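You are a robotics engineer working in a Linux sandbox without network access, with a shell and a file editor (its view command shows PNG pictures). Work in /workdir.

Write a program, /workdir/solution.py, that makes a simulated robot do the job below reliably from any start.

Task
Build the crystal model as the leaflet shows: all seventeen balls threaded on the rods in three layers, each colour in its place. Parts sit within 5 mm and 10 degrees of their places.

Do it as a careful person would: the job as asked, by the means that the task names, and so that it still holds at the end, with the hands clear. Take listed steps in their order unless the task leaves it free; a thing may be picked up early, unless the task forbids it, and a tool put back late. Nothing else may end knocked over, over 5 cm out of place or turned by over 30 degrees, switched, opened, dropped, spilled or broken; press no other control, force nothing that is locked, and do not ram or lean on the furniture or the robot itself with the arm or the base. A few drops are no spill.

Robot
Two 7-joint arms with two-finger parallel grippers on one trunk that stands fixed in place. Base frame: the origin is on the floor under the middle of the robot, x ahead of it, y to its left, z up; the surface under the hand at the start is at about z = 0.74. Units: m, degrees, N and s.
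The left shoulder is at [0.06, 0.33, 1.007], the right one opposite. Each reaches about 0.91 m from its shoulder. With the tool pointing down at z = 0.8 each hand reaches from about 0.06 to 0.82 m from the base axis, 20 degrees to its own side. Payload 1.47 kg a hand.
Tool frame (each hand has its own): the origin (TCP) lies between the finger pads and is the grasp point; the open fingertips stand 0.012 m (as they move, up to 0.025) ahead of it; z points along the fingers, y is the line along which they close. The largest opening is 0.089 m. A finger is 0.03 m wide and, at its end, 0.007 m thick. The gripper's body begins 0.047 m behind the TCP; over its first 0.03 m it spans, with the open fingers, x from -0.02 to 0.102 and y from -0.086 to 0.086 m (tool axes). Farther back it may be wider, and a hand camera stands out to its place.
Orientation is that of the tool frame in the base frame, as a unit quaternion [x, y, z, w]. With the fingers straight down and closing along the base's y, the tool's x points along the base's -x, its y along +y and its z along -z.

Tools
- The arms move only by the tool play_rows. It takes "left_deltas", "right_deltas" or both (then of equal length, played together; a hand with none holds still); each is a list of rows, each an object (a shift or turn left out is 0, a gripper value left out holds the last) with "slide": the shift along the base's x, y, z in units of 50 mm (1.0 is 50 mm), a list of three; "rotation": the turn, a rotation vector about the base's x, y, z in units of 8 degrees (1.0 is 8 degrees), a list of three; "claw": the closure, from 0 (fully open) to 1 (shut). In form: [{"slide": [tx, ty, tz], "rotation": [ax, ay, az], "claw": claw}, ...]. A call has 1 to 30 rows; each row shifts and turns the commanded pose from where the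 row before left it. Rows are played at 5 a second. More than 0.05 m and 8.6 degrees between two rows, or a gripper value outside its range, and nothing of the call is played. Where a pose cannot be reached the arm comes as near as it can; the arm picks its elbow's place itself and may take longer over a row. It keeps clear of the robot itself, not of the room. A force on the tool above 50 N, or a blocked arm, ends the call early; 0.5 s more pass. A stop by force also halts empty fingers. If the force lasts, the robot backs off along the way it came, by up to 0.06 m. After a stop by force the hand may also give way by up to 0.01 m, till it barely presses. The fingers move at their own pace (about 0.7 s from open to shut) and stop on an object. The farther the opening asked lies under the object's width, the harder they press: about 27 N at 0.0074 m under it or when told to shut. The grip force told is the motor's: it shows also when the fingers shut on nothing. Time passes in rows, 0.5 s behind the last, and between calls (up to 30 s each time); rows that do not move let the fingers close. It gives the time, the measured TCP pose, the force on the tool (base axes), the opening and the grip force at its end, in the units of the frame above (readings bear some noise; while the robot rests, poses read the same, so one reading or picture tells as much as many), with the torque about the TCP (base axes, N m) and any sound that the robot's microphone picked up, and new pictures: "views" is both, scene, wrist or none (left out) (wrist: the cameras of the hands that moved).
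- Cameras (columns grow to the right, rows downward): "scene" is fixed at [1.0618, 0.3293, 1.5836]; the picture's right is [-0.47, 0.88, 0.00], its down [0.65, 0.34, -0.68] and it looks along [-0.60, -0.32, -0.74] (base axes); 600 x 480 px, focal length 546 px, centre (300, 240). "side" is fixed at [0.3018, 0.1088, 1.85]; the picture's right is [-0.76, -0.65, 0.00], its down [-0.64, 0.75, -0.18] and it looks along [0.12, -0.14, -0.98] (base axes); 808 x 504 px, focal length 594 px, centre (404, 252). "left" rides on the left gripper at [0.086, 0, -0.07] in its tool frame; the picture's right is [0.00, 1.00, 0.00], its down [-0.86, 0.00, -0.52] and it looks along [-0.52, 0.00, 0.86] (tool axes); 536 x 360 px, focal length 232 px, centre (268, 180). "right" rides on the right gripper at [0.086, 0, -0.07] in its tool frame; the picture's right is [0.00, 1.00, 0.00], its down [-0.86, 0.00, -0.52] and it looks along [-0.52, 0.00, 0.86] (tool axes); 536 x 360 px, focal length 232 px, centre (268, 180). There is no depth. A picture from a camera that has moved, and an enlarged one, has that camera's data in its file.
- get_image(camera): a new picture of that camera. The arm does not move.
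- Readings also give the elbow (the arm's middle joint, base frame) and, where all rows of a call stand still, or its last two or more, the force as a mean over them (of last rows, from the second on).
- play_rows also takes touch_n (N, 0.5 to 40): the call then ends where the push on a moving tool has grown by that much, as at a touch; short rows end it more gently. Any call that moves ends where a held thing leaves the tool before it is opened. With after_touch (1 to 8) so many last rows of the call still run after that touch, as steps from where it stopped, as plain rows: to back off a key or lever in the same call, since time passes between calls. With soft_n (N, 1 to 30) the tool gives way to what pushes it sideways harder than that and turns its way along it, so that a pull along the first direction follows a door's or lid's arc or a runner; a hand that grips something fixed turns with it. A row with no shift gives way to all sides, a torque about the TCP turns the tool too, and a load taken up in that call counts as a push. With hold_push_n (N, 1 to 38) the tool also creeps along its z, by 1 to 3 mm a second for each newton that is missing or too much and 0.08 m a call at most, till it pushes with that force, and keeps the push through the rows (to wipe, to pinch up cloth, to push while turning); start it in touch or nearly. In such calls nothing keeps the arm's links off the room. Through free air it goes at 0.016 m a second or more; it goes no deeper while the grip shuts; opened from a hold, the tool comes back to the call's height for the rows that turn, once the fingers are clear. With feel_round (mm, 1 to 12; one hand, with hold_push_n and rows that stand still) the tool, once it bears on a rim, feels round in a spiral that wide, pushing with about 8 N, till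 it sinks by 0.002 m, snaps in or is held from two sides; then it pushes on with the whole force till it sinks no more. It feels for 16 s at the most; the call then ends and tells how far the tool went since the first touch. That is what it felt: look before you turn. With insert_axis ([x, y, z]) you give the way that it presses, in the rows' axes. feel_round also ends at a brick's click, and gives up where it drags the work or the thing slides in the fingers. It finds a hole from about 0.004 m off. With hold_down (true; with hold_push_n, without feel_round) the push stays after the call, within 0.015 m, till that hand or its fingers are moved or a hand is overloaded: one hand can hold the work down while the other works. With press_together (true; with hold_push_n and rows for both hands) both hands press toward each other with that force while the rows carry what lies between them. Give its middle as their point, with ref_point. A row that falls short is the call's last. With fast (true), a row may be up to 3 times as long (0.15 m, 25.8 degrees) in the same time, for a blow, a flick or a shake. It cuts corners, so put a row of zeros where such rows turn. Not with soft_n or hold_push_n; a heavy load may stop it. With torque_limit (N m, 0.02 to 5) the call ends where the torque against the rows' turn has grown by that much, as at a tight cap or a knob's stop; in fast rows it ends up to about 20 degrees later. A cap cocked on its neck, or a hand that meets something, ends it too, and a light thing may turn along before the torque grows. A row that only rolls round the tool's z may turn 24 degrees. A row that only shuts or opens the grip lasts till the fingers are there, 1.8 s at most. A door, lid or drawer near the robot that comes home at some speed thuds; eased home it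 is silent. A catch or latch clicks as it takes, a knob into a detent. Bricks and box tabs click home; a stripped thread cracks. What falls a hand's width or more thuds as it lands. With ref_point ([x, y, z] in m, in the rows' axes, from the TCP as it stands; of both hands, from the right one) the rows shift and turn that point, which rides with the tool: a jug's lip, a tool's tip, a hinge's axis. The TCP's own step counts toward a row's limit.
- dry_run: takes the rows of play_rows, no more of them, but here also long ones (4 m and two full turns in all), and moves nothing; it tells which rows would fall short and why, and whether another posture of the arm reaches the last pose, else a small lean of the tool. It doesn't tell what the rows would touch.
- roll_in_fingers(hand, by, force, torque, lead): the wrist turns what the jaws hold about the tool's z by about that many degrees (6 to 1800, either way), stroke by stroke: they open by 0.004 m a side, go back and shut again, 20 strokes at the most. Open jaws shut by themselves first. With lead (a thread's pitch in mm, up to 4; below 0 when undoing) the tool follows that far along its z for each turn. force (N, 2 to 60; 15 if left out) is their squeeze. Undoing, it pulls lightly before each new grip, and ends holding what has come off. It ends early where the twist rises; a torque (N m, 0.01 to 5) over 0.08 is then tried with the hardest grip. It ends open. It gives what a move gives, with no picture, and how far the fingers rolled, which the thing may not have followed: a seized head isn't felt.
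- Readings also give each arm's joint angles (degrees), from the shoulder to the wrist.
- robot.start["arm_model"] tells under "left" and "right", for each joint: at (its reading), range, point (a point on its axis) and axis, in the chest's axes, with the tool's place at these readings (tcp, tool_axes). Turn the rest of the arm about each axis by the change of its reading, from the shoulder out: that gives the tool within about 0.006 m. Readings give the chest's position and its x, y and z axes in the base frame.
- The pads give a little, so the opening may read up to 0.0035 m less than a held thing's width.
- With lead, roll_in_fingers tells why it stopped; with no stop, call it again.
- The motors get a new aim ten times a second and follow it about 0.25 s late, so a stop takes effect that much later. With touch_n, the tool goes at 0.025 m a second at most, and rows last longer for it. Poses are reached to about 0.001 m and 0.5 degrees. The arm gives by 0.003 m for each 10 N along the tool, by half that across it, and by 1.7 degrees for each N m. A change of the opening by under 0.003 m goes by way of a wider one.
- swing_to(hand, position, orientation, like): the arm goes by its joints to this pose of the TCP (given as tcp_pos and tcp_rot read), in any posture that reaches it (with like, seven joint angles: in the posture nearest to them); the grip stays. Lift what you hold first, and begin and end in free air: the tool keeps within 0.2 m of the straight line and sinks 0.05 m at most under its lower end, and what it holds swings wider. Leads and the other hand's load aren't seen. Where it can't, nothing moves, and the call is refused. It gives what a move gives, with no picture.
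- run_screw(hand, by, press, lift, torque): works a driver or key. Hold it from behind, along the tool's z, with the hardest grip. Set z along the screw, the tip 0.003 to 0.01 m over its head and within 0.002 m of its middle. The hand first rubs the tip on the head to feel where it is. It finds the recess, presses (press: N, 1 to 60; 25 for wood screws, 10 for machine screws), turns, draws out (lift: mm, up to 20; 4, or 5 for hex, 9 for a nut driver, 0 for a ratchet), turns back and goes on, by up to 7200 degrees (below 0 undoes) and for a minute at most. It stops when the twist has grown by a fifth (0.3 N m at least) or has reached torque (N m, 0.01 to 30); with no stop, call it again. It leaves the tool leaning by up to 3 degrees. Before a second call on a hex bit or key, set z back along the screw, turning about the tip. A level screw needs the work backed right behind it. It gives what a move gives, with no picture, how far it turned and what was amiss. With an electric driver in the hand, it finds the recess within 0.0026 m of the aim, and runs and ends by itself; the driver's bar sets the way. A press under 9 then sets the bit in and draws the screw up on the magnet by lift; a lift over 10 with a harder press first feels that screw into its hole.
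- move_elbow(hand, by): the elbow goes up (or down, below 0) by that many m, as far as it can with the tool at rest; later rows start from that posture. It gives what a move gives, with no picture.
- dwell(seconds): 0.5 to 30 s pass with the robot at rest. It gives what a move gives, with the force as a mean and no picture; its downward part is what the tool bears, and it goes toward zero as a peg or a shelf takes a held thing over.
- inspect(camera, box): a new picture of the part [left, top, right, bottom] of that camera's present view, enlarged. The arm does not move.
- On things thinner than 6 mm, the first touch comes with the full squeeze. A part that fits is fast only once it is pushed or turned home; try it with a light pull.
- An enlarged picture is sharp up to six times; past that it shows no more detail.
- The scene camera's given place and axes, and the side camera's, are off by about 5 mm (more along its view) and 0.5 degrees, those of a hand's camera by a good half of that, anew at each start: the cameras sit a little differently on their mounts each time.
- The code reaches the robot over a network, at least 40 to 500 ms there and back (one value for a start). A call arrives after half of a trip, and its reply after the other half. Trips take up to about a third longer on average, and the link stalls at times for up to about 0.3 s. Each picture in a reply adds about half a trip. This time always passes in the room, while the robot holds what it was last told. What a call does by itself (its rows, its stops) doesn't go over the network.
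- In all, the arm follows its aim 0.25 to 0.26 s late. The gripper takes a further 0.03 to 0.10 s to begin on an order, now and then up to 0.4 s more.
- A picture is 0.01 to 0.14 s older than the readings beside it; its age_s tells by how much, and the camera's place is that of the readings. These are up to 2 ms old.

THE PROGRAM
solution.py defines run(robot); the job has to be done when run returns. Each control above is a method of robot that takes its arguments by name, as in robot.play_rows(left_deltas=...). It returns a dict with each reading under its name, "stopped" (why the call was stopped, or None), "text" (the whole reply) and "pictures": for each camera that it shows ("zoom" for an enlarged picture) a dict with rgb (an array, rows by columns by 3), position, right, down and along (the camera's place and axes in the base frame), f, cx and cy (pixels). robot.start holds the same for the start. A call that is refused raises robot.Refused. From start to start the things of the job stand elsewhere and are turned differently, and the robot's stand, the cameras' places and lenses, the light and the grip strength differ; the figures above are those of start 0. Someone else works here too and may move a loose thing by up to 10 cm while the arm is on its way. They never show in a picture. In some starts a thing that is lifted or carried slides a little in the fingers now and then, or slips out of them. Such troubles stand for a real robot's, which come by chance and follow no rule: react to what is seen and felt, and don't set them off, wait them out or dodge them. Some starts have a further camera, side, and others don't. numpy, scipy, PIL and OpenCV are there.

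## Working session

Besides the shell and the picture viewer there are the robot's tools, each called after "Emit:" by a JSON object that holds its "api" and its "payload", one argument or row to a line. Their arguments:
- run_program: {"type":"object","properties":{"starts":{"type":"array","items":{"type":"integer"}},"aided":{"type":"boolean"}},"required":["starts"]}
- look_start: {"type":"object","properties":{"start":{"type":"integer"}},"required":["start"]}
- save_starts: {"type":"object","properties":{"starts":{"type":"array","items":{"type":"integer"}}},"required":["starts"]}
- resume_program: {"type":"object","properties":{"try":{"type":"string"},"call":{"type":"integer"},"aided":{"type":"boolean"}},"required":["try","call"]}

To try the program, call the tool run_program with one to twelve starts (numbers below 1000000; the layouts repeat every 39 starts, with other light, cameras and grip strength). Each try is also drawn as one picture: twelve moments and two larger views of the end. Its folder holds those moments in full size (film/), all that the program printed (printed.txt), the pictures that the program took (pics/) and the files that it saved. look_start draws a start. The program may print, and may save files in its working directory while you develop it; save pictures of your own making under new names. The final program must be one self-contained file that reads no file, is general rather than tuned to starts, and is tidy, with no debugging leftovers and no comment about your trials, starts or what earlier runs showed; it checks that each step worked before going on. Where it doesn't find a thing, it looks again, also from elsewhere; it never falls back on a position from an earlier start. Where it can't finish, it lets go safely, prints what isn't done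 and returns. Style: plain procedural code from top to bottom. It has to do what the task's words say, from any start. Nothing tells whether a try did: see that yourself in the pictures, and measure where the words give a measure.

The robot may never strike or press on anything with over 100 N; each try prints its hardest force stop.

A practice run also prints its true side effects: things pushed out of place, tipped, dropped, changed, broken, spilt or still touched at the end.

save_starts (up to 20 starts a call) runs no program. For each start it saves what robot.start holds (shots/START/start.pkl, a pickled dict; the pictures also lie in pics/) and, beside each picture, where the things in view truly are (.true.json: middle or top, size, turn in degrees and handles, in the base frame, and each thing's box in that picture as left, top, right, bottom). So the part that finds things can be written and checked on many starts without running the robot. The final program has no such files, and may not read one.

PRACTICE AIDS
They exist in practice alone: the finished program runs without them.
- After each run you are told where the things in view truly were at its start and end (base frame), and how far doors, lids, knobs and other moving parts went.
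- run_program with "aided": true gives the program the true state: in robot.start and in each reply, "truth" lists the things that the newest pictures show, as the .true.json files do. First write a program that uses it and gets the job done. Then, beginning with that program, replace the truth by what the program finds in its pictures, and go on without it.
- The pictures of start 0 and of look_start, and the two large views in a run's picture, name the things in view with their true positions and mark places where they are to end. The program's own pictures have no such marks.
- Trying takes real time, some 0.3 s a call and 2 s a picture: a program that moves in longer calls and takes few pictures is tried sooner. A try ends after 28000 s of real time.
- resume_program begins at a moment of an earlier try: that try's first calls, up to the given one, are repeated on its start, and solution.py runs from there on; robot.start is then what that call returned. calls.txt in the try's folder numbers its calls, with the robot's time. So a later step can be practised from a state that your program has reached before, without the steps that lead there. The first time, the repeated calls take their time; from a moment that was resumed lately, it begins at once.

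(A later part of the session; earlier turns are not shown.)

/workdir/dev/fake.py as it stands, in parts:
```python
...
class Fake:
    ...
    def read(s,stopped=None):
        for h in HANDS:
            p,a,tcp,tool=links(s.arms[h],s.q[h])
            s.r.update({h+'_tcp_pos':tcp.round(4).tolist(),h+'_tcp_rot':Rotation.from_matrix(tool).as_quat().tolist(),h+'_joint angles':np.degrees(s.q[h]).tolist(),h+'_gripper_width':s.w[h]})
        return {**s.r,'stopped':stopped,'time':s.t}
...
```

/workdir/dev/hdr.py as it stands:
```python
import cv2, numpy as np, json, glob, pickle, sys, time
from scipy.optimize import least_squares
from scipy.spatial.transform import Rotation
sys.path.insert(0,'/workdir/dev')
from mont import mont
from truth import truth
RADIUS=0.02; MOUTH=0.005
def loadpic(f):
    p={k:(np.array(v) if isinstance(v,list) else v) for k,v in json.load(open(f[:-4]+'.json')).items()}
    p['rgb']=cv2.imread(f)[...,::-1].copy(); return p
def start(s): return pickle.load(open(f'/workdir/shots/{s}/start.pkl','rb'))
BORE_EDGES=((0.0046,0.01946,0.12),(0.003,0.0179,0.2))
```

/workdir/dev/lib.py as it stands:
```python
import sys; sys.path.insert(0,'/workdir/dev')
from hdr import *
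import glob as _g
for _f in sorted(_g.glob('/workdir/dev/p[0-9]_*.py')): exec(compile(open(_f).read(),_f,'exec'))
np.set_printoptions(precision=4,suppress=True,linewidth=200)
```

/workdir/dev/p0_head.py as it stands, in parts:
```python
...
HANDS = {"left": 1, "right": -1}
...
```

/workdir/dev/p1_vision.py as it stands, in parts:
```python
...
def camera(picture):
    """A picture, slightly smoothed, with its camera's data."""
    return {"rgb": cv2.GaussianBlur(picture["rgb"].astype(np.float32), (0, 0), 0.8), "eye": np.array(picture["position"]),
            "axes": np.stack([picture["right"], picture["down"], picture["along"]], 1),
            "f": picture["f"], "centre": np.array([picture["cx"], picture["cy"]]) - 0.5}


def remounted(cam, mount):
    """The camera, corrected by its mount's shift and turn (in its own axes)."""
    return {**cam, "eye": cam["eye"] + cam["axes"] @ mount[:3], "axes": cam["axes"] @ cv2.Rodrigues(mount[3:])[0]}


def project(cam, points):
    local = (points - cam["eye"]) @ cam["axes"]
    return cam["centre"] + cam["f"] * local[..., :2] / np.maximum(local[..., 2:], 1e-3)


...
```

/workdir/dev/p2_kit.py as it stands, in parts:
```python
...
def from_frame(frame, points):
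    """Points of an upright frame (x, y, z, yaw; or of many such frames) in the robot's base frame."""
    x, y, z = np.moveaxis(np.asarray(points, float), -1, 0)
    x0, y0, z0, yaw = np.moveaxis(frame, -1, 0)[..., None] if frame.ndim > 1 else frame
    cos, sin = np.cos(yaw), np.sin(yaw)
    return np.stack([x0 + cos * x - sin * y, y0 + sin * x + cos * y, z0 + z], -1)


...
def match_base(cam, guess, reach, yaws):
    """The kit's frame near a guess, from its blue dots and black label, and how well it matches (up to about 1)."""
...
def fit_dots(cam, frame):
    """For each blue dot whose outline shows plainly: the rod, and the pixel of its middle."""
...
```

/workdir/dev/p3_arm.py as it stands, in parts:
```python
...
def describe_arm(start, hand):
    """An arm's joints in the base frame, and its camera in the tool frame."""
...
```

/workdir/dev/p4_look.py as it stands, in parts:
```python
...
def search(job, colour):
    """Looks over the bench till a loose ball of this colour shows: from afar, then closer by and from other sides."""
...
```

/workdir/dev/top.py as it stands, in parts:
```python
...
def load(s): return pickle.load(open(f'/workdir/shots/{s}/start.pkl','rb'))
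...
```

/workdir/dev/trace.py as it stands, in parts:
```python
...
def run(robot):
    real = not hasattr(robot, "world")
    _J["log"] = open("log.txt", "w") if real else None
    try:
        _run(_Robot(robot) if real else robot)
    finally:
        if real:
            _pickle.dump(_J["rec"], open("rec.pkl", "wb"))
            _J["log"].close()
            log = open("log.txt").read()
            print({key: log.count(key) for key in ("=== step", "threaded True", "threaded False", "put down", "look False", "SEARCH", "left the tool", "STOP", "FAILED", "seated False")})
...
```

Emit:
{"api": "run_program", "payload": {
  "starts": [59,70,49,53,44,64]
}}

```text
start 59: the program ran to its end; ended at 56 s after 35 calls; force stops 0; side effects: none; picture: runs/010_start59/film.png
truly, at the start (base frame, m): blue ball middle [0.383, 0.052, 0.759], turned -101.0 degrees; blue ball middle [0.559, 0.264, 0.767], turned 56.0 degrees; blue ball middle [0.788, -0.036, 0.76], turned -163.0 degrees; blue ball middle [0.902, 0.261, 0.759], turned -177.0 degrees; blue ball middle [0.374, 0.348, 0.759], turned 84.0 degrees; blue ball middle [0.444, -0.34, 0.759], turned -58.0 degrees; blue ball middle [0.642, -0.164, 0.767], turned -98.0 degrees; orange ball middle [0.636, -0.338, 0.759], turned 53.0 degrees; orange ball middle [0.656, 0.311, 0.767], turned -30.0 degrees; orange ball middle [0.705, 0.225, 0.767], turned -90.0 degrees; blue ball middle [0.441, -0.139, 0.759], turned 65.0 degrees; blue ball middle [0.374, 0.169, 0.759], turned -38.0 degrees; blue ball middle [0.728, -0.203, 0.767], turned 104.0 degrees; blue ball middle [0.449, 0.289, 0.759], turned -148.0 degrees; blue ball middle [0.518, 0.151, 0.767], turned -67.0 degrees; blue ball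 middle [0.769, 0.273, 0.759], turned -90.0 degrees
truly, at the end (base frame, m): blue ball middle [0.383, 0.052, 0.759], turned -101.0 degrees; blue ball middle [0.559, 0.264, 0.767], turned 56.0 degrees; blue ball middle [0.788, -0.036, 0.76], turned -163.0 degrees; blue ball middle [0.902, 0.261, 0.759], turned -177.0 degrees; blue ball middle [0.374, 0.348, 0.759], turned 84.0 degrees; blue ball middle [0.444, -0.34, 0.759], turned -58.0 degrees; blue ball middle [0.642, -0.164, 0.767], turned -98.0 degrees; orange ball middle [0.636, -0.338, 0.759], turned 53.0 degrees; orange ball middle [0.656, 0.311, 0.767], turned -30.0 degrees; orange ball middle [0.705, 0.225, 0.767], turned -90.0 degrees; blue ball middle [0.441, -0.139, 0.759], turned 65.0 degrees; blue ball middle [0.374, 0.169, 0.759], turned -38.0 degrees; blue ball middle [0.728, -0.203, 0.767], turned 104.0 degrees; blue ball middle [0.449, 0.289, 0.759], turned -148.0 degrees; blue ball middle [0.518, 0.151, 0.767], turned -67.0 degrees; blue ball middle [0.769, 0.273, 0.759], turned -90.0 degrees
42] q [33.0, 26.0, 2.0, 68.0, -1.0, 86.0, -123.0]
  35.5 p0   base [0.6279, 0.0186, 0.763, -0.0001] 1.17
  35.5 p0   kit 4 [0.6299, 0.0206, 0.763, 0.0] {'left': [0.5, 1.3, 1.4, -2.2, -1.3, 3.4], 'right': [0.7, 1.9, -2.7, 0.5, -1.9, 1.9]} 0.42
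  35.5 p0   plan left ([0.7008, 0.0784, 0.9232, -15.0, -0.0, 92.0], (0.65)) best 0.65
  38.9 p0   went left  at [0.7006, 0.0791, 0.9237] q [22.0, 44.0, -8.0, 63.0, 21.0, 70.0, -79.0]
  38.9 p0   base [0.6299, 0.0186, 0.763, 0.0] 1.34
  38.9 p0   kit 7 [0.6299, 0.0205, 0.7631, -0.0002] {'left': [-1.8, 3.1, 3.0, 2.8, 4.4, 3.6], 'right': [0.7, 2.0, -2.8, 0.7, -2.0, 2.0]} 0.47
  38.9 p0   plan left ([0.5715, -0.0871, 1.0417, -11.0, -10.0, 132.0], (0.3)) best 0.3
  41.6 p0   went left  at [0.5717, -0.0871, 1.0422] q [49.0, 26.0, -14.0, 76.0, 10.0, 65.0, -15.0]
  41.6 p0   base [0.6289, 0.0185, 0.7631, 0.0198] 1.04
  41.6 p0   kit 6 [0.6299, 0.0205, 0.7635, 0.0009] {'left': [-0.6, 3.3, 1.7, 1.3, 0.4, -1.0], 'right': [0.8, 2.3, -3.0, 1.4, -2.0, 2.0]} 0.54
  41.6 p0   plan left ([0.6617, 0.0212, 0.9154, 0.0, -15.0, 182.0], (0.27)) best 0.27
  44.8 p0   went left  at [0.6623, 0.0214, 0.9148] q [50.0, 37.0, -28.0, 82.0, 12.0, 52.0, 24.0]
  44.8 p0   base [0.6299, 0.0195, 0.7635, 0.0209] 1.25
  44.8 p0   kit 6 [0.6299, 0.0204, 0.7638, -0.0017] {'left': [-2.8, -0.2, 0.8, -10.0, 5.7, 9.0], 'right': [0.8, 2.6, -3.2, 1.8, -2.3, 2.5]} 0.73
  44.8 p0   plan left ([0.5416, 0.0851, 1.0746, 0.0, -0.0, 222.0], (0.23)) best 0.23
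  47.8 p0   went left  at [0.541, 0.0839, 1.0756] q [56.0, 15.0, -35.0, 83.0, 8.0, 84.0, 63.0]
  47.8 p0   base [0.6299, 0.0164, 0.7638, -0.0017] 1.37
  47.8 p0   kit 7 [0.6301, 0.0204, 0.7634, 0.0008] {'left': [-0.3, 1.7, 2.4, -2.3, -1.6, 0.4], 'right': [0.8, 2.3, -3.0, 1.4, -1.9, 2.2]} 0.87
  47.8 p0   plan left ([0.6951, 0.082, 0.9448, 0.0, 0.0, 292.0], (1.25)) best 1.25
  51.3 p0   went left  at [0.6959, 0.0838, 0.9438] q [38.0, 54.0, -39.0, 47.0, 31.0, 86.0, 122.0]
  51.3 p0   base [0.6321, 0.0184, 0.7634, -0.0192] 1.12
  51.3 p0   kit 6 [0.6302, 0.0202, 0.7645, -0.0015] {'left': [-1.6, 0.8, 0.6, -5.8, 1.4, 5.5], 'right': [0.8, 3.3, -3.7, 3.6, -2.0, 2.7]} 1.11
Not done: 17 balls are not in place, because the rods were not found.
  51.3 p0     swing 1 [0.39, 0.3992, 0.94, 0.0, 0.0, 282.0] [38.0, 54.0, -39.0, 47.0, 31.0, 86.0, 122.0]
  51.3 p0   plan left ([0.39, 0.3992, 0.94, 0.0, 0.0, 282.0], (0.21)) best 0.21
  55.9 p0   went left  at [0.3902, 0.3997, 0.9398] q [30.0, -32.0, -38.0, 145.0, -22.0, 62.0, 109.0]

start 70: the program ran to its end; ended at 652 s after 460 calls; force stops 0; side effects: none; picture: runs/010_start70/film.png
truly, at the start (base frame, m): blue ball middle [0.427, -0.238, 0.759], turned -11.0 degrees; blue ball middle [0.438, 0.169, 0.759], turned -137.0 degrees; blue ball middle [0.693, -0.176, 0.767], turned 19.0 degrees; blue ball middle [0.352, 0.412, 0.76], turned 39.0 degrees; blue ball middle [0.384, 0.25, 0.759], turned -114.0 degrees; blue ball middle [0.743, 0.089, 0.759], turned 58.0 degrees; blue ball middle [0.69, 0.009, 0.767], turned -170.0 degrees; orange ball middle [0.472, -0.162, 0.767], turned -139.0 degrees; orange ball middle [0.591, 0.539, 0.759], turned -108.0 degrees; orange ball middle [0.784, 0.45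, 0.759], turned -147.0 degrees; blue ball middle [0.372, 0.076, 0.759], turned -73.0 degrees; blue ball middle [0.507, 0.302, 0.767], turned 75.0 degrees; blue ball middle [0.358, -0.03, 0.759], turned 107.0 degrees; blue ball middle [0.437, 0.319, 0.759], turned -18.0 degrees; blue ball middle [0.451, 0.499, 0.759], turned 11.0 degrees; blue ball middle [0.487, 0.236, 0.767], turned 5.0 degrees
truly, at the end (base frame, m): blue ball middle [0.616, 0.1, 0.846], turned 43.0 degrees; blue ball middle [0.58, 0.161, 0.783], turned -180.0 degrees; blue ball middle [0.615, 0.1, 0.783], turned -14.0 degrees; blue ball middle [0.352, 0.412, 0.76], turned 39.0 degrees; blue ball middle [0.58, 0.162, 0.846], turned -31.0 degrees; blue ball middle [0.668, -0.045, 0.768], turned 161.0 degrees; orange ball middle [0.556, 0.12, 0.815], turned -138.0 degrees; orange ball middle [0.592, 0.1, 0.815], turned -105.0 degrees; orange ball middle [0.592, 0.141, 0.815], turned -145.0 degrees; blue ball middle [0.544, 0.141, 0.783], turned -139.0 degrees; blue ball middle [0.58, 0.12, 0.783], turned 66.0 degrees; blue ball middle [0.58, 0.12, 0.846], turned 120.0 degrees; blue ball middle [0.616, 0.141, 0.846], turned 35.0 degrees; blue ball middle [0.615, 0.14, 0.783], turned -57.0 degrees; white ball middle [0.728, -0.094, 0.759], turned 82.0 degrees; teal t-shirt middle [0.328, 0.872, 0.764]
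est 21.15
 624.0 p0   went left  at [0.352, 0.4102, 0.8198] q [-6.0, -17.0, -10.0, 162.0, -5.0, 35.0, 43.0]
 624.0 p0   look True ('blue', [0.3513, 0.412, 0.7601], [0.62, -0.29, 0.73], (0.96), 12)
 624.0 p0   plan left ([0.3517, 0.4119, 0.8228, 5.0, 11.0, 156.0], (18.69)) best 18.69
 627.6 p0   went left  at [0.3523, 0.4124, 0.8219] q [3.0, -10.0, -15.0, 153.0, -13.0, 47.0, -26.0]
 627.6 p0   look True ('blue', [0.3518, 0.4113, 0.7601], None, (0.96), 12)
 627.6 p0   plan left ([0.3518, 0.4113, 0.8196, 0.0, 0.0, 236.0], (21.15)) best 21.15
 631.3 p0   went left  at [0.3519, 0.4119, 0.8203] q [-5.0, -17.0, -12.0, 162.0, -6.0, 35.0, 44.0]
 631.3 p0   look True ('blue', [0.3514, 0.4118, 0.7601], [0.62, -0.28, 0.73], (0.96), 12)
 631.3 p0 === step 14 blue [0.0, -0.041] known 2
 631.3 p0 choose ('blue', [0.3514, 0.4118, 0.7601], [0.62, -0.28, 0.73], (0.96), 12) left 18.61
 631.3 p0 choose None None inf
 631.3 p0   plan left ([0.3517, 0.4117, 0.8228, 5.0, 11.0, 156.0], (20.11)) best 20.11
 635.0 p0   went left  at [0.3527, 0.4117, 0.8227] q [5.0, -10.0, -17.0, 153.0, -14.0, 48.0, -26.0]
 635.0 p0   look True ('blue', [0.3519, 0.4115, 0.7601], None, (0.96), 13)
 635.0 p0   plan left ([0.3519, 0.4115, 0.8196, 0.0, 0.0, 236.0], (22.65)) best 22.65
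 638.7 p0   went left  at [0.3518, 0.4125, 0.8202] q [-6.0, -17.0, -11.0, 161.0, -6.0, 35.0, 44.0]
 638.7 p0   look True ('blue', [0.3513, 0.4116, 0.7601], [0.61, -0.29, 0.73], (0.96), 13)
 638.7 p0   plan left ([0.3516, 0.4114, 0.8228, 5.0, 11.0, 156.0], (20.14)) best 20.14
 642.2 p0   went left  at [0.3516, 0.4111, 0.8221] q [4.0, -10.0, -16.0, 153.0, -13.0, 48.0, -26.0]
 642.2 p0   look True ('blue', [0.3521, 0.4113, 0.7601], None, (0.96), 13)
 642.2 p0   plan left ([0.3521, 0.4113, 0.8196, 0.0, 0.0, 236.0], (22.65)) best 22.65
 646.0 p0   went left  at [0.3513, 0.4111, 0.819] q [-4.0, -17.0, -13.0, 161.0, -6.0, 35.0, 44.0]
 646.0 p0   look True ('blue', [0.3515, 0.4118, 0.7601], [0.62, -0.29, 0.73], (0.96), 13)
 646.0 p0   plan left ([0.3518, 0.4117, 0.8228, 5.0, 11.0, 156.0], (20.13)) best 20.13
 649.5 p0   went left  at [0.3513, 0.4122, 0.8226] q [6.0, -11.0, -18.0, 153.0, -14.0, 48.0, -26.0]
 649.5 p0   look True ('blue', [0.352, 0.4115, 0.7601], None, (0.96), 13)
Not done: 3 balls are not in place, because a ball could not be threaded.
 649.5 p0   plan left ([0.39, 0.4994, 0.94, -0.0, -0.0, 147.0], (0.07)) best 0.07
 651.8 p0   went left  at [0.3873, 0.4995, 0.9416] q [3.0, -21.0, -28.0, 140.0, -12.0, 59.0, -50.0]

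start 49: the program ran to its end; ended at 63 s after 30 calls; force stops 0; side effects: none; picture: runs/010_start49/film.png
truly, at the start (base frame, m): blue ball middle [0.418, 0.124, 0.759], turned 111.0 degrees; blue ball middle [0.377, -0.017, 0.759], turned 76.0 degrees; blue ball middle [0.72, -0.131, 0.759], turned 80.0 degrees; blue ball middle [0.61, 0.202, 0.767], turned 16.0 degrees; blue ball middle [0.415, 0.206, 0.759], turned 121.0 degrees; blue ball middle [0.666, -0.293, 0.767], turned 28.0 degrees; blue ball middle [0.753, 0.049, 0.76], turned 89.0 degrees; orange ball middle [0.543, -0.242, 0.767], turned -79.0 degrees; orange ball middle [0.693, 0.177, 0.767], turned -171.0 degrees; orange ball middle [0.759, 0.286, 0.759], turned 60.0 degrees; blue ball middle [0.406, -0.144, 0.759], turned -19.0 degrees; blue ball middle [0.299, -0.273, 0.76], turned 88.0 degrees; blue ball middle [0.515, -0.134, 0.767], turned -26.0 degrees; blue ball middle [0.438, 0.402, 0.759], turned 105.0 degrees; blue ball middle [0.414, -0.032, 0.759], turned 91.0 degrees; blue ball middle [0.681, 0.292, 0.767], turned -91.0 degrees
truly, at the end (base frame, m): blue ball middle [0.418, 0.124, 0.759], turned 111.0 degrees; blue ball middle [0.377, -0.017, 0.759], turned 76.0 degrees; blue ball middle [0.72, -0.131, 0.759], turned 80.0 degrees; blue ball middle [0.61, 0.202, 0.767], turned 16.0 degrees; blue ball middle [0.415, 0.206, 0.759], turned 121.0 degrees; blue ball middle [0.666, -0.293, 0.767], turned 28.0 degrees; blue ball middle [0.753, 0.049, 0.76], turned 89.0 degrees; orange ball middle [0.543, -0.242, 0.767], turned -79.0 degrees; orange ball middle [0.693, 0.177, 0.767], turned -171.0 degrees; orange ball middle [0.759, 0.286, 0.759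], turned 60.0 degrees; blue ball middle [0.406, -0.144, 0.759], turned -19.0 degrees; blue ball middle [0.299, -0.273, 0.76], turned 88.0 degrees; blue ball middle [0.515, -0.134, 0.767], turned -26.0 degrees; blue ball middle [0.438, 0.402, 0.759], turned 105.0 degrees; blue ball middle [0.414, -0.032, 0.759], turned 91.0 degrees; blue ball middle [0.681, 0.292, 0.767], turned -91.0 degrees
.5805, 0.0204, 0.7625, 0.0005] {'left': [0.8, 2.2, -6.9, -2.7, 1.0, 0.9], 'right': [-0.3, -0.6, 5.1, 2.2, -0.6, 6.5]} 0.51
  35.7 p0   plan left ([0.6631, 0.0628, 0.9221, -15.0, 3.0, 79.0], (0.36)) best 0.36
  39.8 p0   went left  at [0.665, 0.0628, 0.9228] q [37.0, 43.0, -30.0, 69.0, 36.0, 75.0, -96.0]
  39.8 p0   base [0.5805, 0.0204, 0.7625, 0.0205] 1.26
  39.8 p0   kit 7 [0.5805, 0.0204, 0.7624, 0.0007] {'left': [-0.3, 0.8, -6.4, -5.9, 3.5, 1.6], 'right': [-0.3, -0.6, 5.1, 2.2, -0.6, 6.5]} 0.41
  39.8 p0   plan left ([0.5178, -0.0831, 1.0409, -12.0, -9.0, 129.0], (0.31)) best 0.31
  43.6 p0   went left  at [0.5169, -0.0828, 1.0418] q [77.0, 20.0, -44.0, 89.0, 19.0, 62.0, -21.0]
  43.6 p0   base [0.5785, 0.0214, 0.7624, 0.0207] 1.05
  43.6 p0   kit 5 [0.5805, 0.0204, 0.7623, -0.0016] {'left': [-0.9, -0.3, -6.0, -7.8, 4.6, 8.5], 'right': [-0.3, -0.8, 5.3, 1.9, -0.8, 6.7]} 0.74
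  43.6 p0   plan left ([0.6494, 0.0203, 0.9009, -0.0, -0.0, 179.0], (0.24)) best 0.24
  47.8 p0   went left  at [0.6497, 0.0207, 0.8999] q [52.0, 52.0, -44.0, 63.0, 34.0, 78.0, 12.0]
  47.8 p0   base [0.5795, 0.0214, 0.7623, 0.0184] 1.17
  47.8 p0   kit 6 [0.5803, 0.0204, 0.7631, -0.0011] {'left': [3.3, -1.4, -5.0, -10.8, -5.6, 5.2], 'right': [-0.2, -0.1, 4.8, 3.0, -1.1, 6.9]} 0.8
  47.8 p0     swing 1 [0.4927, 0.0882, 1.0737, 0.0, 0.0, 219.0] [52.0, 52.0, -44.0, 63.0, 34.0, 78.0, 12.0]
  47.8 p0   plan left ([0.4927, 0.0882, 1.0737, 0.0, -0.0, 219.0], (0.24)) best 0.24
  52.9 p0   went left  at [0.4919, 0.0883, 1.0739] q [70.0, 4.0, -42.0, 96.0, 3.0, 81.0, 66.0]
  52.9 p0   base [0.5763, 0.0204, 0.7631, -0.0211] 1.35
  52.9 p0   kit 7 [0.5799, 0.0204, 0.7646, -0.0012] {'left': [1.4, 1.3, -7.9, -4.2, 0.6, 3.7], 'right': [-0.2, 1.2, 3.9, 5.0, -1.9, 7.4]} 1.01
  52.9 p0   plan left ([0.6559, 0.0656, 0.9461, 0.0, 0.0, 279.0], (0.69)) best 0.69
  57.2 p0   went left  at [0.6571, 0.0659, 0.9467] q [49.0, 47.0, -45.0, 63.0, 32.0, 82.0, 108.0]
  57.2 p0   base [0.5799, 0.0214, 0.7646, -0.0012] 1.21
  57.2 p0   kit 5 [0.5797, 0.0205, 0.7642, 0.0009] {'left': [2.0, 1.5, -7.1, -3.6, -0.4, 1.4], 'right': [-0.3, 0.8, 4.2, 4.0, -1.9, 7.2]} 1.33
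Not done: 17 balls are not in place, because the rods were not found.
  57.2 p0     swing 1 [0.39, 0.3995, 0.94, 0.0, 0.0, 252.0] [49.0, 47.0, -45.0, 63.0, 32.0, 82.0, 108.0]
  57.2 p0   plan left ([0.39, 0.3995, 0.94, 0.0, -0.0, 252.0], (0.19)) best 0.19
  63.1 p0   went left  at [0.3897, 0.4004, 0.9393] q [36.0, -34.0, -43.0, 144.0, -25.0, 64.0, 81.0]

start 53: the program ran to its end; ended at 996 s after 540 calls; force stops 0; side effects: none; picture: runs/010_start53/film.png
truly, at the start (base frame, m): blue ball middle [0.432, -0.103, 0.759], turned -71.0 degrees; blue ball middle [0.495, 0.376, 0.767], turned -54.0 degrees; blue ball middle [0.651, -0.234, 0.767], turned 41.0 degrees; blue ball middle [0.727, 0.357, 0.759], turned 105.0 degrees; blue ball middle [0.505, 0.275, 0.767], turned -90.0 degrees; blue ball middle [0.497, -0.295, 0.76], turned 174.0 degrees; blue ball middle [0.628, 0.339, 0.767], turned -108.0 degrees; orange ball middle [0.737, 0.005, 0.76], turned 82.0 degrees; orange ball middle [0.74, 0.182, 0.759], turned 93.0 degrees; orange ball middle [0.592, 0.458, 0.759], turned -143.0 degrees; blue ball middle [0.428, 0.101, 0.759], turned -155.0 degrees; blue ball middle [0.313, -0.136, 0.759], turned 40.0 degrees; blue ball middle [0.598, -0.051, 0.767], turned 136.0 degrees; blue ball middle [0.58, 0.228, 0.767], turned -123.0 degrees; blue ball middle [0.43, 0.22, 0.759], turned 136.0 degrees; blue ball middle [0.371, 0.338, 0.759], turned -22.0 degrees
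truly, at the end (base frame, m): blue ball middle [0.616, 0.05, 0.846], turned -61.0 degrees; blue ball middle [0.58, 0.111, 0.846], turned 13.0 degrees; blue ball middle [0.616, 0.09, 0.846], turned 103.0 degrees; blue ball middle [0.58, 0.111, 0.783], turned -118.0 degrees; blue ball middle [0.411, 0.122, 0.76], turned -134.0 degrees; blue ball middle [0.544, 0.091, 0.783], turned -125.0 degrees; orange ball middle [0.592, 0.091, 0.815], turned 170.0 degrees; orange ball middle [0.556, 0.07, 0.815], turned 95.0 degrees; orange ball middle [0.592, 0.049, 0.815], turned -150.0 degrees; blue ball middle [0.616, 0.05, 0.783], turned -144.0 degrees; blue ball middle [0.58, 0.029, 0.846], turned 87.0 degrees; blue ball middle [0.616, 0.09, 0.783], turned -152.0 degrees; blue ball middle [0.58, 0.029, 0.783], turned 52.0 degrees; blue ball middle [0.58, 0.07, 0.846], turned -18.0 degrees; white ball middle [0.384, -0.015, 0.759], turned -65.0 degrees; laundry basket middle [0.435, 0.825, 0.785], turned 0.0 degrees
q [44.0, 30.0, 9.0, 103.0, -6.0, 48.0, -6.0]
 952.1 p0   look True ('blue', [0.4121, 0.1223, 0.7592], [0.33, -0.25, 0.91], 1.0, 12)
 952.1 p0   plan right ([0.4121, 0.1223, 0.8187, 0.0, 0.0, 142.0], (12.41)) best 12.41
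 957.2 p0   went right  at [0.4115, 0.1225, 0.8188] q [61.0, 30.0, -10.0, 102.0, 7.0, 48.0, 86.0]
 957.2 p0   look True ('blue', [0.4125, 0.1211, 0.7592], None, 1.0, 12)
 957.2 p0   plan right ([0.4125, 0.1211, 0.8187, 0.0, 0.0, 232.0], (15.16)) best 15.16
 962.6 p0   went right  at [0.4127, 0.1208, 0.8187] q [46.0, 30.0, 7.0, 102.0, -5.0, 48.0, 3.0]
 962.6 p0   look True ('blue', [0.4122, 0.1224, 0.7592], [0.35, -0.23, 0.91], 1.0, 12)
 962.6 p0 === step 15 blue [-0.036, 0.02] known 2
 962.6 p0 choose ('blue', [0.4122, 0.1224, 0.7592], [0.35, -0.23, 0.91], 1.0, 12) right 12.4
 962.6 p0 choose None None inf
 962.6 p0   plan right ([0.4122, 0.1224, 0.8187, 0.0, 0.0, 152.0], (13.9)) best 13.9
 967.2 p0   went right  at [0.4131, 0.1218, 0.8186] q [60.0, 30.0, -8.0, 102.0, 6.0, 48.0, 76.0]
 967.2 p0   look True ('blue', [0.4128, 0.1212, 0.7592], None, 1.0, 13)
 967.2 p0   plan right ([0.4128, 0.1212, 0.8187, 0.0, 0.0, 242.0], (16.66)) best 16.66
 972.6 p0   went right  at [0.4124, 0.1228, 0.8186] q [45.0, 30.0, 9.0, 102.0, -6.0, 48.0, -6.0]
 972.6 p0   look True ('blue', [0.4121, 0.1227, 0.7592], [0.34, -0.24, 0.91], 1.0, 13)
 972.6 p0   plan right ([0.4121, 0.1227, 0.8187, 0.0, 0.0, 142.0], (13.89)) best 13.89
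 977.7 p0   went right  at [0.4136, 0.1218, 0.819] q [61.0, 30.0, -11.0, 102.0, 7.0, 49.0, 85.0]
 977.7 p0   look True ('blue', [0.4126, 0.1209, 0.7592], None, 1.0, 13)
 977.7 p0   plan right ([0.4126, 0.1209, 0.8187, 0.0, 0.0, 232.0], (16.66)) best 16.66
 983.2 p0   went right  at [0.4114, 0.1215, 0.8178] q [46.0, 30.0, 7.0, 103.0, -4.0, 48.0, 3.0]
 983.2 p0   look True ('blue', [0.4124, 0.1226, 0.7592], [0.35, -0.24, 0.91], 1.0, 13)
 983.2 p0   plan right ([0.4124, 0.1226, 0.8187, 0.0, 0.0, 142.0], (13.91)) best 13.91
 987.7 p0   went right  at [0.4123, 0.1221, 0.82] q [60.0, 30.0, -9.0, 102.0, 6.0, 48.0, 86.0]
 987.7 p0   look True ('blue', [0.4124, 0.121, 0.7592], None, 1.0, 13)
Not done: 2 balls are not in place, because a ball could not be threaded.
 987.7 p0     swing 2 [0.39, -0.3301, 0.94, 0.0, 0.0, 150.0] [60.0, 30.0, -9.0, 102.0, 6.0, 48.0, 86.0]
 987.7 p0   plan right ([0.39, -0.3301, 0.94, -0.0, -0.0, 150.0], (0.16)) best 0.16
 995.7 p0   went right  at [0.3922, -0.3302, 0.9401] q [13.0, -26.0, -12.0, 146.0, -6.0, 60.0, 35.0]

start 44: the program ran to its end; ended at 465 s after 320 calls; force stops 0; side effects: none; picture: runs/010_start44/film.png
truly, at the start (base frame, m): blue ball middle [0.482, -0.055, 0.759], turned -107.0 degrees; blue ball middle [0.598, 0.259, 0.767], turned -117.0 degrees; blue ball middle [0.777, -0.011, 0.76], turned 29.0 degrees; blue ball middle [0.747, -0.084, 0.767], turned 138.0 degrees; blue ball middle [0.428, 0.206, 0.759], turned -80.0 degrees; blue ball middle [0.724, -0.255, 0.767], turned 75.0 degrees; blue ball middle [0.803, 0.129, 0.76], turned -18.0 degrees; orange ball middle [0.382, -0.279, 0.759], turned 46.0 degrees; orange ball middle [0.725, 0.333, 0.759], turned 139.0 degrees; orange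 ball middle [0.768, 0.258, 0.759], turned -178.0 degrees; blue ball middle [0.621, -0.395, 0.759], turned 87.0 degrees; blue ball middle [0.74, -0.322, 0.767], turned 43.0 degrees; blue ball middle [0.74, -0.171, 0.767], turned -123.0 degrees; blue ball middle [0.575, 0.086, 0.767], turned -20.0 degrees; blue ball middle [0.484, -0.12, 0.759], turned 97.0 degrees; blue ball middle [0.612, 0.376, 0.759], turned -149.0 degrees
truly, at the end (base frame, m): blue ball middle [0.595, -0.009, 0.783], turned -122.0 degrees; blue ball middle [0.594, -0.009, 0.846], turned -126.0 degrees; blue ball middle [0.63, -0.03, 0.783], turned 8.0 degrees; blue ball middle [0.665, -0.05, 0.783], turned 145.0 degrees; blue ball middle [0.594, -0.051, 0.783], turned -81.0 degrees; blue ball middle [0.63, -0.03, 0.846], turned 82.0 degrees; blue ball middle [0.63, -0.071, 0.847], turned 56.0 degrees; orange ball middle [0.606, -0.03, 0.815], turned 40.0 degrees; orange ball middle [0.642, -0.05, 0.815], turned 148.0 degrees; orange ball middle [0.642, -0.009, 0.815], turned 112.0 degrees; blue ball middle [0.666, -0.05, 0.846], turned 130.0 degrees; blue ball middle [0.666, -0.009, 0.846], turned 60.0 degrees; blue ball middle [0.63, 0.011, 0.783], turned -124.0 degrees; blue ball middle [0.666, -0.009, 0.783], turned -64.0 degrees; blue ball middle [0.63, -0.071, 0.783], turned 101.0 degrees; blue ball middle [0.63, 0.011, 0.846], turned -158.0 degrees
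[-0.036, 0.02] known 2
 416.8 p0 choose ('blue', [0.5984, 0.2591, 0.7682], [0.0, 0.0, 1.0], (0.87), 0) left 0.8
 416.8 p0   plan left ([0.5983, 0.2595, 0.8309, -11.0, -5.0, 113.0], (2.3)) best 2.3
 421.9 p0   went left  at [0.5983, 0.2573, 0.8312] q [-2.0, 21.0, 8.0, 116.0, 13.0, 39.0, -73.0]
 421.9 p0   look True ('blue', [0.5988, 0.2592, 0.7682], [0.02, 0.02, 1.0], (0.87), 1)
 421.9 p0   plan left ([0.5987, 0.2595, 0.8309, -11.0, -5.0, 113.0], (1.63)) best 1.63
 427.2 p0     fingers 0.028 at [0.5987, 0.26, 0.7812] F [0.3, 1.1, -0.5]
 429.5 p0   in hand ('blue', [-3.7, -1.1, 12.6], [0.2, 0.03, -0.98]) was [-2.3, 0.0, 12.5] w 0.0396
 429.5 p0   plan left ([0.594, -0.0104, 0.917, -11.0, -4.0, 118.0], (0.09)) best 0.09
 433.3 p0   went left  at [0.5941, -0.0106, 0.9165] q [20.0, 28.0, 12.0, 91.0, 2.0, 52.0, -33.0]
 433.3 p0   in hand ('blue', [-3.7, -1.1, 12.6], [0.19, 0.02, -0.98]) was [-3.7, -1.1, 12.6] w 0.0396
 437.4 p0     fingers 0.05 at [0.5947, -0.0106, 0.8952] F [1.1, 1.7, 0.3]
 439.7 p0 threaded True
 439.7 p0 seated True
 439.7 p0 === step 16 white [-0.036, -0.02] known 1
 439.7 p0 choose ('white', [0.5239, -0.1901, 0.7682], [0.0, 0.0, 1.0], (0.81), 0) right 0.88
 439.7 p0   plan left ([0.39, 0.3495, 0.94, -0.0, -0.0, 123.0], (0.15)) best 0.15
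 443.1 p0   went left  at [0.39, 0.3502, 0.9391] q [3.0, -26.0, -6.0, 147.0, -3.0, 59.0, -58.0]
 443.1 p0   plan right ([0.5239, -0.1901, 0.8277, 0.0, 0.0, 167.0], (2.38)) best 2.38
 445.7 p0   went right  at [0.5239, -0.19, 0.8271] q [52.0, 17.0, -36.0, 124.0, 15.0, 43.0, 19.0]
 445.7 p0   look True ('white', [0.5244, -0.1902, 0.7682], [0.0, -0.01, 1.0], (0.81), 1)
 445.7 p0   plan right ([0.5244, -0.1902, 0.8277, 0.0, 0.0, 167.0], (1.44)) best 1.44
 450.0 p0     fingers 0.028 at [0.5244, -0.1906, 0.778] F [-0.4, -0.3, -0.5]
 452.5 p0   in hand ('white', [-0.4, 0.4, 11.1], [-0.02, 0.01, -1.0]) was [-0.0, 0.0, 9.5] w 0.0394
 452.5 p0   plan right ([0.5942, -0.0492, 0.9149, -1.0, 0.0, 228.0], (0.16)) best 0.16
 455.7 p0   went right  at [0.5938, -0.0483, 0.9152] q [46.0, 31.0, -23.0, 86.0, 12.0, 67.0, -27.0]
 455.7 p0   in hand ('white', [-0.3, 0.4, 11.0], [-0.02, 0.02, -1.0]) was [-0.4, 0.4, 11.1] w 0.0394
 459.6 p0     fingers 0.05 at [0.5946, -0.0494, 0.8935] F [0.9, -0.6, 0.0]
 461.8 p0 threaded True
 461.8 p0 seated True
 461.8 p0   plan right ([0.39, -0.4085, 0.94, 0.0, -0.0, 227.0], (0.14)) best 0.14
 465.1 p0   went right  at [0.3886, -0.4082, 0.9392] q [28.0, -31.0, -38.0, 144.0, -21.0, 63.0, -42.0]

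start 64: the program ran to its end; ended at 466 s after 336 calls; force stops 0; side effects: none; picture: runs/010_start64/film.png
truly, at the start (base frame, m): blue ball middle [0.71, -0.224, 0.767], turned 86.0 degrees; blue ball middle [0.601, 0.32, 0.759], turned -45.0 degrees; blue ball middle [0.829, -0.34, 0.759], turned 162.0 degrees; blue ball middle [0.523, -0.075, 0.759], turned -84.0 degrees; blue ball middle [0.734, 0.198, 0.767], turned -42.0 degrees; blue ball middle [0.743, -0.377, 0.767], turned -26.0 degrees; blue ball middle [0.716, 0.038, 0.767], turned -13.0 degrees; orange ball middle [0.528, -0.226, 0.759], turned 167.0 degrees; orange ball middle [0.702, 0.313, 0.759], turned 134.0 degrees; orange ball middle [0.661, 0.135, 0.768], turned -158.0 degrees; blue ball middle [0.646, -0.37, 0.767], turned -79.0 degrees; blue ball middle [0.492, -0.447, 0.759], turned -112.0 degrees; blue ball middle [0.621, -0.23, 0.767], turned 8.0 degrees; blue ball middle [0.85, 0.249, 0.759], turned -109.0 degrees; blue ball middle [0.493, 0.133, 0.759], turned -58.0 degrees; blue ball middle [0.474, 0.204, 0.759], turned -13.0 degrees
truly, at the end (base frame, m): blue ball middle [0.68, -0.08, 0.783], turned 100.0 degrees; blue ball middle [0.68, -0.121, 0.846], turned -36.0 degrees; blue ball middle [0.644, -0.101, 0.783], turned 163.0 degrees; blue ball middle [0.68, -0.039, 0.783], turned -116.0 degrees; blue ball middle [0.716, -0.059, 0.846], turned -33.0 degrees; blue ball middle [0.644, -0.06, 0.783], turned 22.0 degrees; blue ball middle [0.716, -0.06, 0.783], turned -11.0 degrees; orange ball middle [0.692, -0.059, 0.815], turned -158.0 degrees; orange ball middle [0.656, -0.08, 0.815], turned 47.0 degrees; orange ball middle [0.692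, -0.101, 0.815], turned -146.0 degrees; blue ball middle [0.679, -0.121, 0.783], turned -82.0 degrees; blue ball middle [0.644, -0.059, 0.846], turned 159.0 degrees; blue ball middle [0.715, -0.1, 0.783], turned 10.0 degrees; blue ball middle [0.716, -0.1, 0.846], turned -99.0 degrees; blue ball middle [0.68, -0.08, 0.846], turned 38.0 degrees; blue ball middle [0.679, -0.039, 0.846], turned 9.0 degrees
.3 p0   went left  at [0.3894, 0.3308, 0.9392] q [7.0, -26.0, -7.0, 146.0, -4.0, 60.0, -57.0]
 417.3 p0   plan right ([0.492, -0.4478, 0.818, 0.0, 0.0, 215.0], (2.43)) best 2.43
 419.4 p0   went right  at [0.4914, -0.4478, 0.8177] q [22.0, 12.0, -37.0, 133.0, 11.0, 38.0, -58.0]
 419.4 p0   look True ('blue', [0.4926, -0.447, 0.7585], [0.04, 0.01, 1.0], (0.94), 1)
 419.4 p0   plan right ([0.4926, -0.447, 0.818, 0.0, 0.0, 215.0], (1.52)) best 1.52
 423.5 p0     fingers 0.028 at [0.4928, -0.4469, 0.7675] F [-0.1, 0.2, 0.5]
 425.7 p0   in hand ('blue', [-0.2, -0.3, 10.2], [-0.02, -0.01, -1.0]) was [-0.0, 0.0, 9.5] w 0.0388
 425.7 p0   plan right ([0.6442, -0.0602, 0.9124, 1.0, 0.0, 125.0], (0.32)) best 0.32
 430.6 p0   went right  at [0.6447, -0.0595, 0.9122] q [47.0, 42.0, -35.0, 72.0, 25.0, 72.0, 67.0]
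 430.6 p0   in hand ('blue', [-0.2, -0.3, 10.2], [-0.02, -0.02, -1.0]) was [-0.2, -0.3, 10.2] w 0.0388
 437.4 p0     fingers 0.05 at [0.6438, -0.0603, 0.892] F [2.2, -1.2, 0.5]
 439.6 p0 threaded True
 439.6 p0 seated True
 439.6 p0 === step 16 white [-0.036, -0.02] known 1
 439.6 p0 choose ('white', [0.515, -0.3291, 0.7585], [0.0, 0.0, 1.0], (0.75), 0) right 0.37
 439.6 p0   plan right ([0.515, -0.3291, 0.818, 0.0, 0.0, 130.0], (1.87)) best 1.87
 442.6 p0   went right  at [0.5148, -0.3282, 0.8183] q [47.0, 16.0, -47.0, 131.0, 17.0, 40.0, 38.0]
 442.6 p0   look True ('white', [0.5146, -0.3296, 0.7585], [0.0, -0.01, 1.0], (0.75), 1)
 442.6 p0   plan right ([0.5146, -0.3296, 0.818, 0.0, 0.0, 130.0], (1.39)) best 1.39
 447.7 p0     fingers 0.028 at [0.5143, -0.329, 0.7679] F [-0.2, -0.1, 0.2]
 449.9 p0   in hand ('white', [-0.6, -0.4, 10.6], [-0.02, -0.01, -1.0]) was [-0.0, 0.0, 9.5] w 0.0397
 449.9 p0   plan right ([0.6453, -0.1001, 0.9129, -1.0, 1.0, 241.0], (0.29)) best 0.29
 454.4 p0   went right  at [0.6442, -0.0988, 0.9143] q [35.0, 36.0, -19.0, 77.0, 11.0, 70.0, -46.0]
 454.4 p0   in hand ('white', [-0.3, -0.4, 10.5], [-0.03, -0.01, -1.0]) was [-0.6, -0.4, 10.6] w 0.0397
 460.5 p0     STOP right stopped in row 7 (right hand): TOUCH at [0.6456, -0.0998, 0.8962, -1.0, 1.0, 241.0] aim [0.6451, -0.1003, 0.8919, -1.0, 1.0, 241.0] F [-1.3, -0.2, -0.5] w 0.0397
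 460.5 p0     fingers 0.05 at [0.6456, -0.0998, 0.8962] F [-1.3, -0.2, -0.5]
 462.7 p0 threaded True
 462.7 p0 seated True
 462.7 p0   plan right ([0.39, -0.459, 0.94, 0.0, -0.0, 219.0], (0.18)) best 0.18
 466.0 p0   went right  at [0.3875, -0.459, 0.9391] q [20.0, -27.0, -38.0, 142.0, -18.0, 61.0, -45.0]
```

```bash
cd /workdir && sed -i 's/real = not hasattr(robot, "world")/real = type(robot).__name__ != "Fake"/' dev/trace.py && cat > dev/calib.py <<'EOF'
exec(open('/workdir/dev/lib.py').read())
import re,os
def logof(run):
    f=f'/workdir/runs/{run}/log.txt'
    return open(f if os.path.exists(f) else f'/workdir/runs/{run}/printed.txt').read()
def pics(run): return [f for f in sorted(glob.glob(f'/workdir/runs/{run}/pics/*.png'),key=lambda f:int(os.path.basename(f).split('_')[0])) if not os.path.basename(f).startswith('000')]
def sightings(run):
    hand=None; S=[]; P=pics(run); k=0
    for l in logof(run).splitlines():
        m=re.search(r'(?:went|go) (left|right)',l)
        if m: hand=m[1]
        m=re.search(r'  base \[(.*?)\]',l)
        if m:
            cam=camera(loadpic(P[k])); k+=1
            fr=np.array(eval(m[1])); fr,_=match_base(cam,fr,0.015,0.07); d=fit_dots(cam,fr)
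            S.append((hand,{k:v for k,v in cam.items() if k!='rgb'},d,fr))
    return S
if __name__=='__main__':
    D={r:sightings(r) for r in sys.argv[1:]}; pickle.dump(D,open('/workdir/tmp/sight.pkl','wb'))
EOF
python3 dev/calib.py 009_start0 010_start59 010_start70 010_start49 010_start53 010_start44 010_start64; cat > tmp/t.py <<'EOF'
exec(open('/workdir/dev/lib.py').read())
D=pickle.load(open('/workdir/tmp/sight.pkl','rb'))
for r,S in D.items():
  for hand in HANDS:
    T=[(c,d) for h,c,d,f in S if h==hand and len(d)>=4]
    def mis(v,per=False):
        o=[]
        for c,d in T:
            c=remounted(c,v[4:10]); rods,px=map(np.array,zip(*d))
            dist=np.linalg.norm(c['eye']-v[:3]); e=(project(c,from_frame(v[:4],rods))-px)/c['f']*dist*1000
            o.append(e)
        return o if per else np.concatenate([e.ravel()/0.15 for e in o]+[v[4:10]/([0.004]*3+[0.007]*3)])
    f=least_squares(mis,np.r_[S[-1][3],np.zeros(6)],x_scale=0.001,loss='soft_l1'); e=mis(f.x,True)
    print(r[4:],hand,f.x[:4],(f.x[4:]*1000).round(1),'mean',[np.round(x.mean(0),1).tolist() for x in e],'sd %.2f'%np.mean([x.std(0).mean() for x in e]))
EOF
python3 tmp/t.py
```

```text
start0 left [ 0.5801  0.02    0.764  -0.0002] [-1.7 -1.9 -4.3  1.   1.8 -0.9] mean [[0.0, -0.0], [0.0, 0.1], [0.1, -0.1], [-0.1, -0.1], [-0.1, 0.0], [0.0, 0.1]] sd 0.13
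start0 right [0.5793 0.0198 0.7627 0.0009] [ 0.5 -0.2 -5.  -3.5 -6.8 -0.4] mean [[0.2, 0.1], [0.0, 0.1], [0.0, -0.0], [-0.1, 0.0], [-0.1, -0.0], [0.1, -0.2]] sd 0.14
start59 left [0.6306 0.0198 0.7638 0.0004] [-1.4  0.2  1.7 -6.4  1.2  3.1] mean [[-0.0, 0.1], [-0.0, 0.1], [0.1, -0.0], [0.1, -0.1], [-0.0, -0.0], [-0.2, 0.0]] sd 0.08
start59 right [ 0.6299  0.0205  0.7634 -0.0002] [ 0.8  2.3 -3.   1.4 -2.2  2.3] mean [[0.2, -0.2], [-0.0, 0.1], [0.0, 0.0], [0.1, -0.1], [-0.1, 0.1], [-0.1, 0.0]] sd 0.12
start70 left [ 0.5793  0.1201  0.763  -0.0001] [ 0.9 -0.3  0.1 -1.4  0.7 -3.7] mean [[-0.1, -0.0], [0.0, 0.1], [0.1, -0.0], [-0.0, -0.1], [-0.0, 0.0], [-0.0, 0.1]] sd 0.10
start70 right [0.5795 0.1208 0.7631 0.0006] [ 4.   0.4  2.   1.5  3.1 -3.2] mean [[-0.0, 0.1], [-0.0, 0.1], [0.1, -0.1], [-0.0, 0.1], [-0.2, -0.0], [0.1, -0.1]] sd 0.13
start49 left [0.5793 0.0205 0.7632 0.0001] [ 2.5  1.2 -6.3 -3.6 -1.6  1.1] mean [[-0.0, -0.0], [0.0, 0.1], [0.1, -0.1], [-0.0, -0.1], [-0.1, 0.0], [0.1, 0.1]] sd 0.13
start49 right [0.5805 0.0204 0.7626 0.0005] [-0.3 -0.4  5.1  2.7 -0.7  6.5] mean [[-0.3, -0.1], [0.0, 0.0], [0.2, -0.0], [0.0, -0.0], [-0.1, 0.1], [0.0, 0.0]] sd 0.16
start53 left [ 0.5799  0.0703  0.7642 -0.0007] [ 1.7  3.  -1.3  0.6  7.8 -3.2] mean [[-0.2, 0.0], [0.0, 0.1], [0.1, -0.0], [-0.1, -0.0], [-0.1, 0.0], [0.2, -0.0]] sd 0.15
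start53 right [ 0.5806  0.0698  0.7635 -0.0005] [ 1.6 -2.4 -2.2 -0.9 -1.5  2.7] mean [[0.4, -0.1], [-0.0, 0.1], [-0.0, 0.1], [0.1, -0.3], [-0.0, 0.0], [0.0, 0.0]] sd 0.12
start44 left [ 0.6302 -0.0301  0.7646 -0.0006] [ 0.8  2.2 -2.9 -0.1  0.8  2.2] mean [[0.3, -0.0], [-0.1, 0.0], [0.0, -0.1], [0.1, -0.0], [-0.1, 0.1], [0.0, 0.0]] sd 0.12
start44 right [ 0.6296 -0.0293  0.7636  0.0002] [ 1.3 -2.5 -0.4 -0.5 -1.4 -1.8] mean [[0.0, -0.0], [-0.0, 0.1], [0.1, -0.0], [-0.0, -0.0], [-0.1, 0.0], [0.0, -0.0]] sd 0.10
start64 left [ 0.6804 -0.0791  0.765  -0.001 ] [ 0.9 -5.   3.3  8.1 -0.2 -2.1] mean [[0.0, -0.1], [-0.1, 0.2], [0.0, -0.0], [0.1, -0.1], [-0.1, 0.1], [-0.0, -0.0]] sd 0.13
start64 right [ 0.6797 -0.0802  0.7637  0.0009] [  0.8  -1.5  -1.9   2.8   1.5 -10.1] mean [[-0.0, -0.1], [0.0, 0.1], [0.0, 0.1], [-0.1, -0.1], [-0.0, 0.0], [0.1, 0.0]] sd 0.10
```

```bash
cd /workdir && cat > tmp/t.py <<'EOF'
exec(open('/workdir/dev/calib.py').read().split("if __name__")[0])
D=pickle.load(open('/workdir/tmp/sight.pkl','rb'))
def fit(S,sig,zp,hp):
    def mis(v):
        fr=dict(zip(HANDS,v[:8].reshape(2,4))); mo=dict(zip(HANDS,v[8:].reshape(2,6))); o=[]
        for h,c,d,_ in S:
            if len(d)<4: continue
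            c=remounted(c,mo[h]); rods,px=map(np.array,zip(*d))
            o.append((project(c,from_frame(fr[h],rods))-px).ravel()/c['f']/sig)
        return np.concatenate(o+[(v[[2,6]]-0.7634)/zp,(v[:4]-v[4:8])/hp,v[8:]/np.tile([0.003]*3+[0.005]*3,2)])
    f=least_squares(mis,np.r_[S[-1][3],S[-1][3],np.zeros(12)],x_scale=0.001,loss='soft_l1')
    return f.x[:8].reshape(2,4),dict(zip(HANDS,f.x[8:].reshape(2,6))),np.median(np.abs(f.fun))
for r,S in D.items():
    s0={h:loadpic(f'/workdir/runs/{r}/pics/000_{h}.png') for h in HANDS}
    L=logof(r).splitlines(); P=pics(r)
    # in-hand pictures: zooms whose camera sees a ball at the tcp
    import re
    hand=None; found={h:[] for h in HANDS}
    arms={h:describe_arm(start(0),h) for h in HANDS}
    res=[fit(S,*a) for a in ((0.0006,0.01,0.01),(0.0012,0.01,0.0007),(0.0012,0.002,0.0007))]
    print(r[4:],*[('z',(k[:,2]*1000-763.4).round(1).tolist(),round(float(m),2)) for k,_,m in res])
    ys={h:[] for h in HANDS}
    for l in L:
        m=re.search(r'(?:went|go) (left|right)',l)
        if m: hand=m[1]
        m=re.search(r"in hand \('\w+', (\[.*?\]).*was (\[.*?\])",l)
        if m and eval(m[2])[2] in (9.5,12.5,15.5) and eval(m[2])[1]==0: ys[hand].append((eval(m[1]),eval(m[2])))
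        m=re.search(r" kit (?:\d )?\[.*?\] (\{.*\})",l)
        if m: old={h:np.array(v)/1000 for h,v in eval(m[1]).items()}
    for h in HANDS:
        if not ys[h]: continue
        a=np.array(ys[h]); o=np.median(a[:,0],0)/1000; c0=remounted(arms[h].cam,old[h]); loc=(o-c0['eye'])@c0['axes']
        out=[]
        for _,mo,_ in res:
            c=remounted(arms[h].cam,mo[h]); out.append(((c['eye']+c['axes']@loc)*1000).round(1))
        print('   ',h,'old',(o*1000).round(1),'minus plan',np.median(a[:,0]-a[:,1],0).round(1),'new',*out)
EOF
python3 tmp/t.py
```

```text
start0 ('z', [0.7, -0.8], 0.48) ('z', [0.1, -0.5], 0.28) ('z', [0.1, -0.4], 0.28)
    left old [-2.2  0.4 12.6] minus plan [-1.4  0.4  1.2] new [-2.3  0.  11.2] [-2.4  0.  11.8] [-2.4  0.  11.8]
    right old [ 0.  -0.6 11.3] minus plan [ 0.1 -0.6  1.6] new [-0.1 -0.6 11.2] [-0.2 -0.7 10.9] [-0.2 -0.7 10.9]
start59 ('z', [0.5, -0.4], 0.4) ('z', [0.2, -0.2], 0.22) ('z', [0.2, -0.2], 0.22)
start70 ('z', [-0.3, -0.4], 0.44) ('z', [-0.3, -0.3], 0.24) ('z', [-0.3, -0.3], 0.23)
    left old [-0.9 -0.3 13.9] minus plan [-0.8 -0.3  1.2] new [-1.  -0.1 14.8] [-1.  -0.2 14.8] [-1.  -0.2 14.8]
    right old [-2.6  0.4 15.8] minus plan [-0.7  0.4  2.3] new [-2.3  0.1 16.4] [-2.3  0.1 16.4] [-2.3  0.1 16.4]
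start49 ('z', [-0.2, -1.0], 0.53) ('z', [-0.5, -0.8], 0.3) ('z', [-0.5, -0.7], 0.3)
start53 ('z', [0.6, -0.2], 0.54) ('z', [0.3, 0.0], 0.33) ('z', [0.3, 0.0], 0.32)
    left old [-1.   0.5 13.8] minus plan [-1.   0.5  1.5] new [-1.2  0.6 12.9] [-1.2  0.6 13.2] [-1.2  0.6 13.3]
    right old [-2.  -0.4 12.6] minus plan [-2.2 -0.4  1.5] new [-2.2 -0.3 12.3] [-2.3 -0.3 12.2] [-2.3 -0.3 12.2]
start44 ('z', [1.3, 0.0], 0.39) ('z', [0.8, 0.3], 0.24) ('z', [0.8, 0.3], 0.24)
    left old [-3.4 -1.1 12.6] minus plan [-0.6 -1.1  0.3] new [-3.1 -0.2 12.9] [-3.5 -0.2 13.3] [-3.6 -0.2 13.4]
    right old [-0.5  0.4 14.4] minus plan [-0.4  0.4  1.6] new [-0.3  0.4 14.9] [-0.4  0.4 14.7] [-0.4  0.4 14.7]
start64 ('z', [1.6, 0.1], 0.52) ('z', [1.0, 0.3], 0.27) ('z', [0.9, 0.2], 0.28)
    left old [-6.7  0.9 14. ] minus plan [-2.   0.9  1.5] new [-4.  -0.  12.1] [-4.6  0.1 12.5] [-4.7  0.1 12.6]
    right old [-2.6 -0.4 12.7] minus plan [-0.1 -0.4  0.4] new [-3.  -0.3 11.5] [-3.  -0.3 11.4] [-3.  -0.3 11.4]
```

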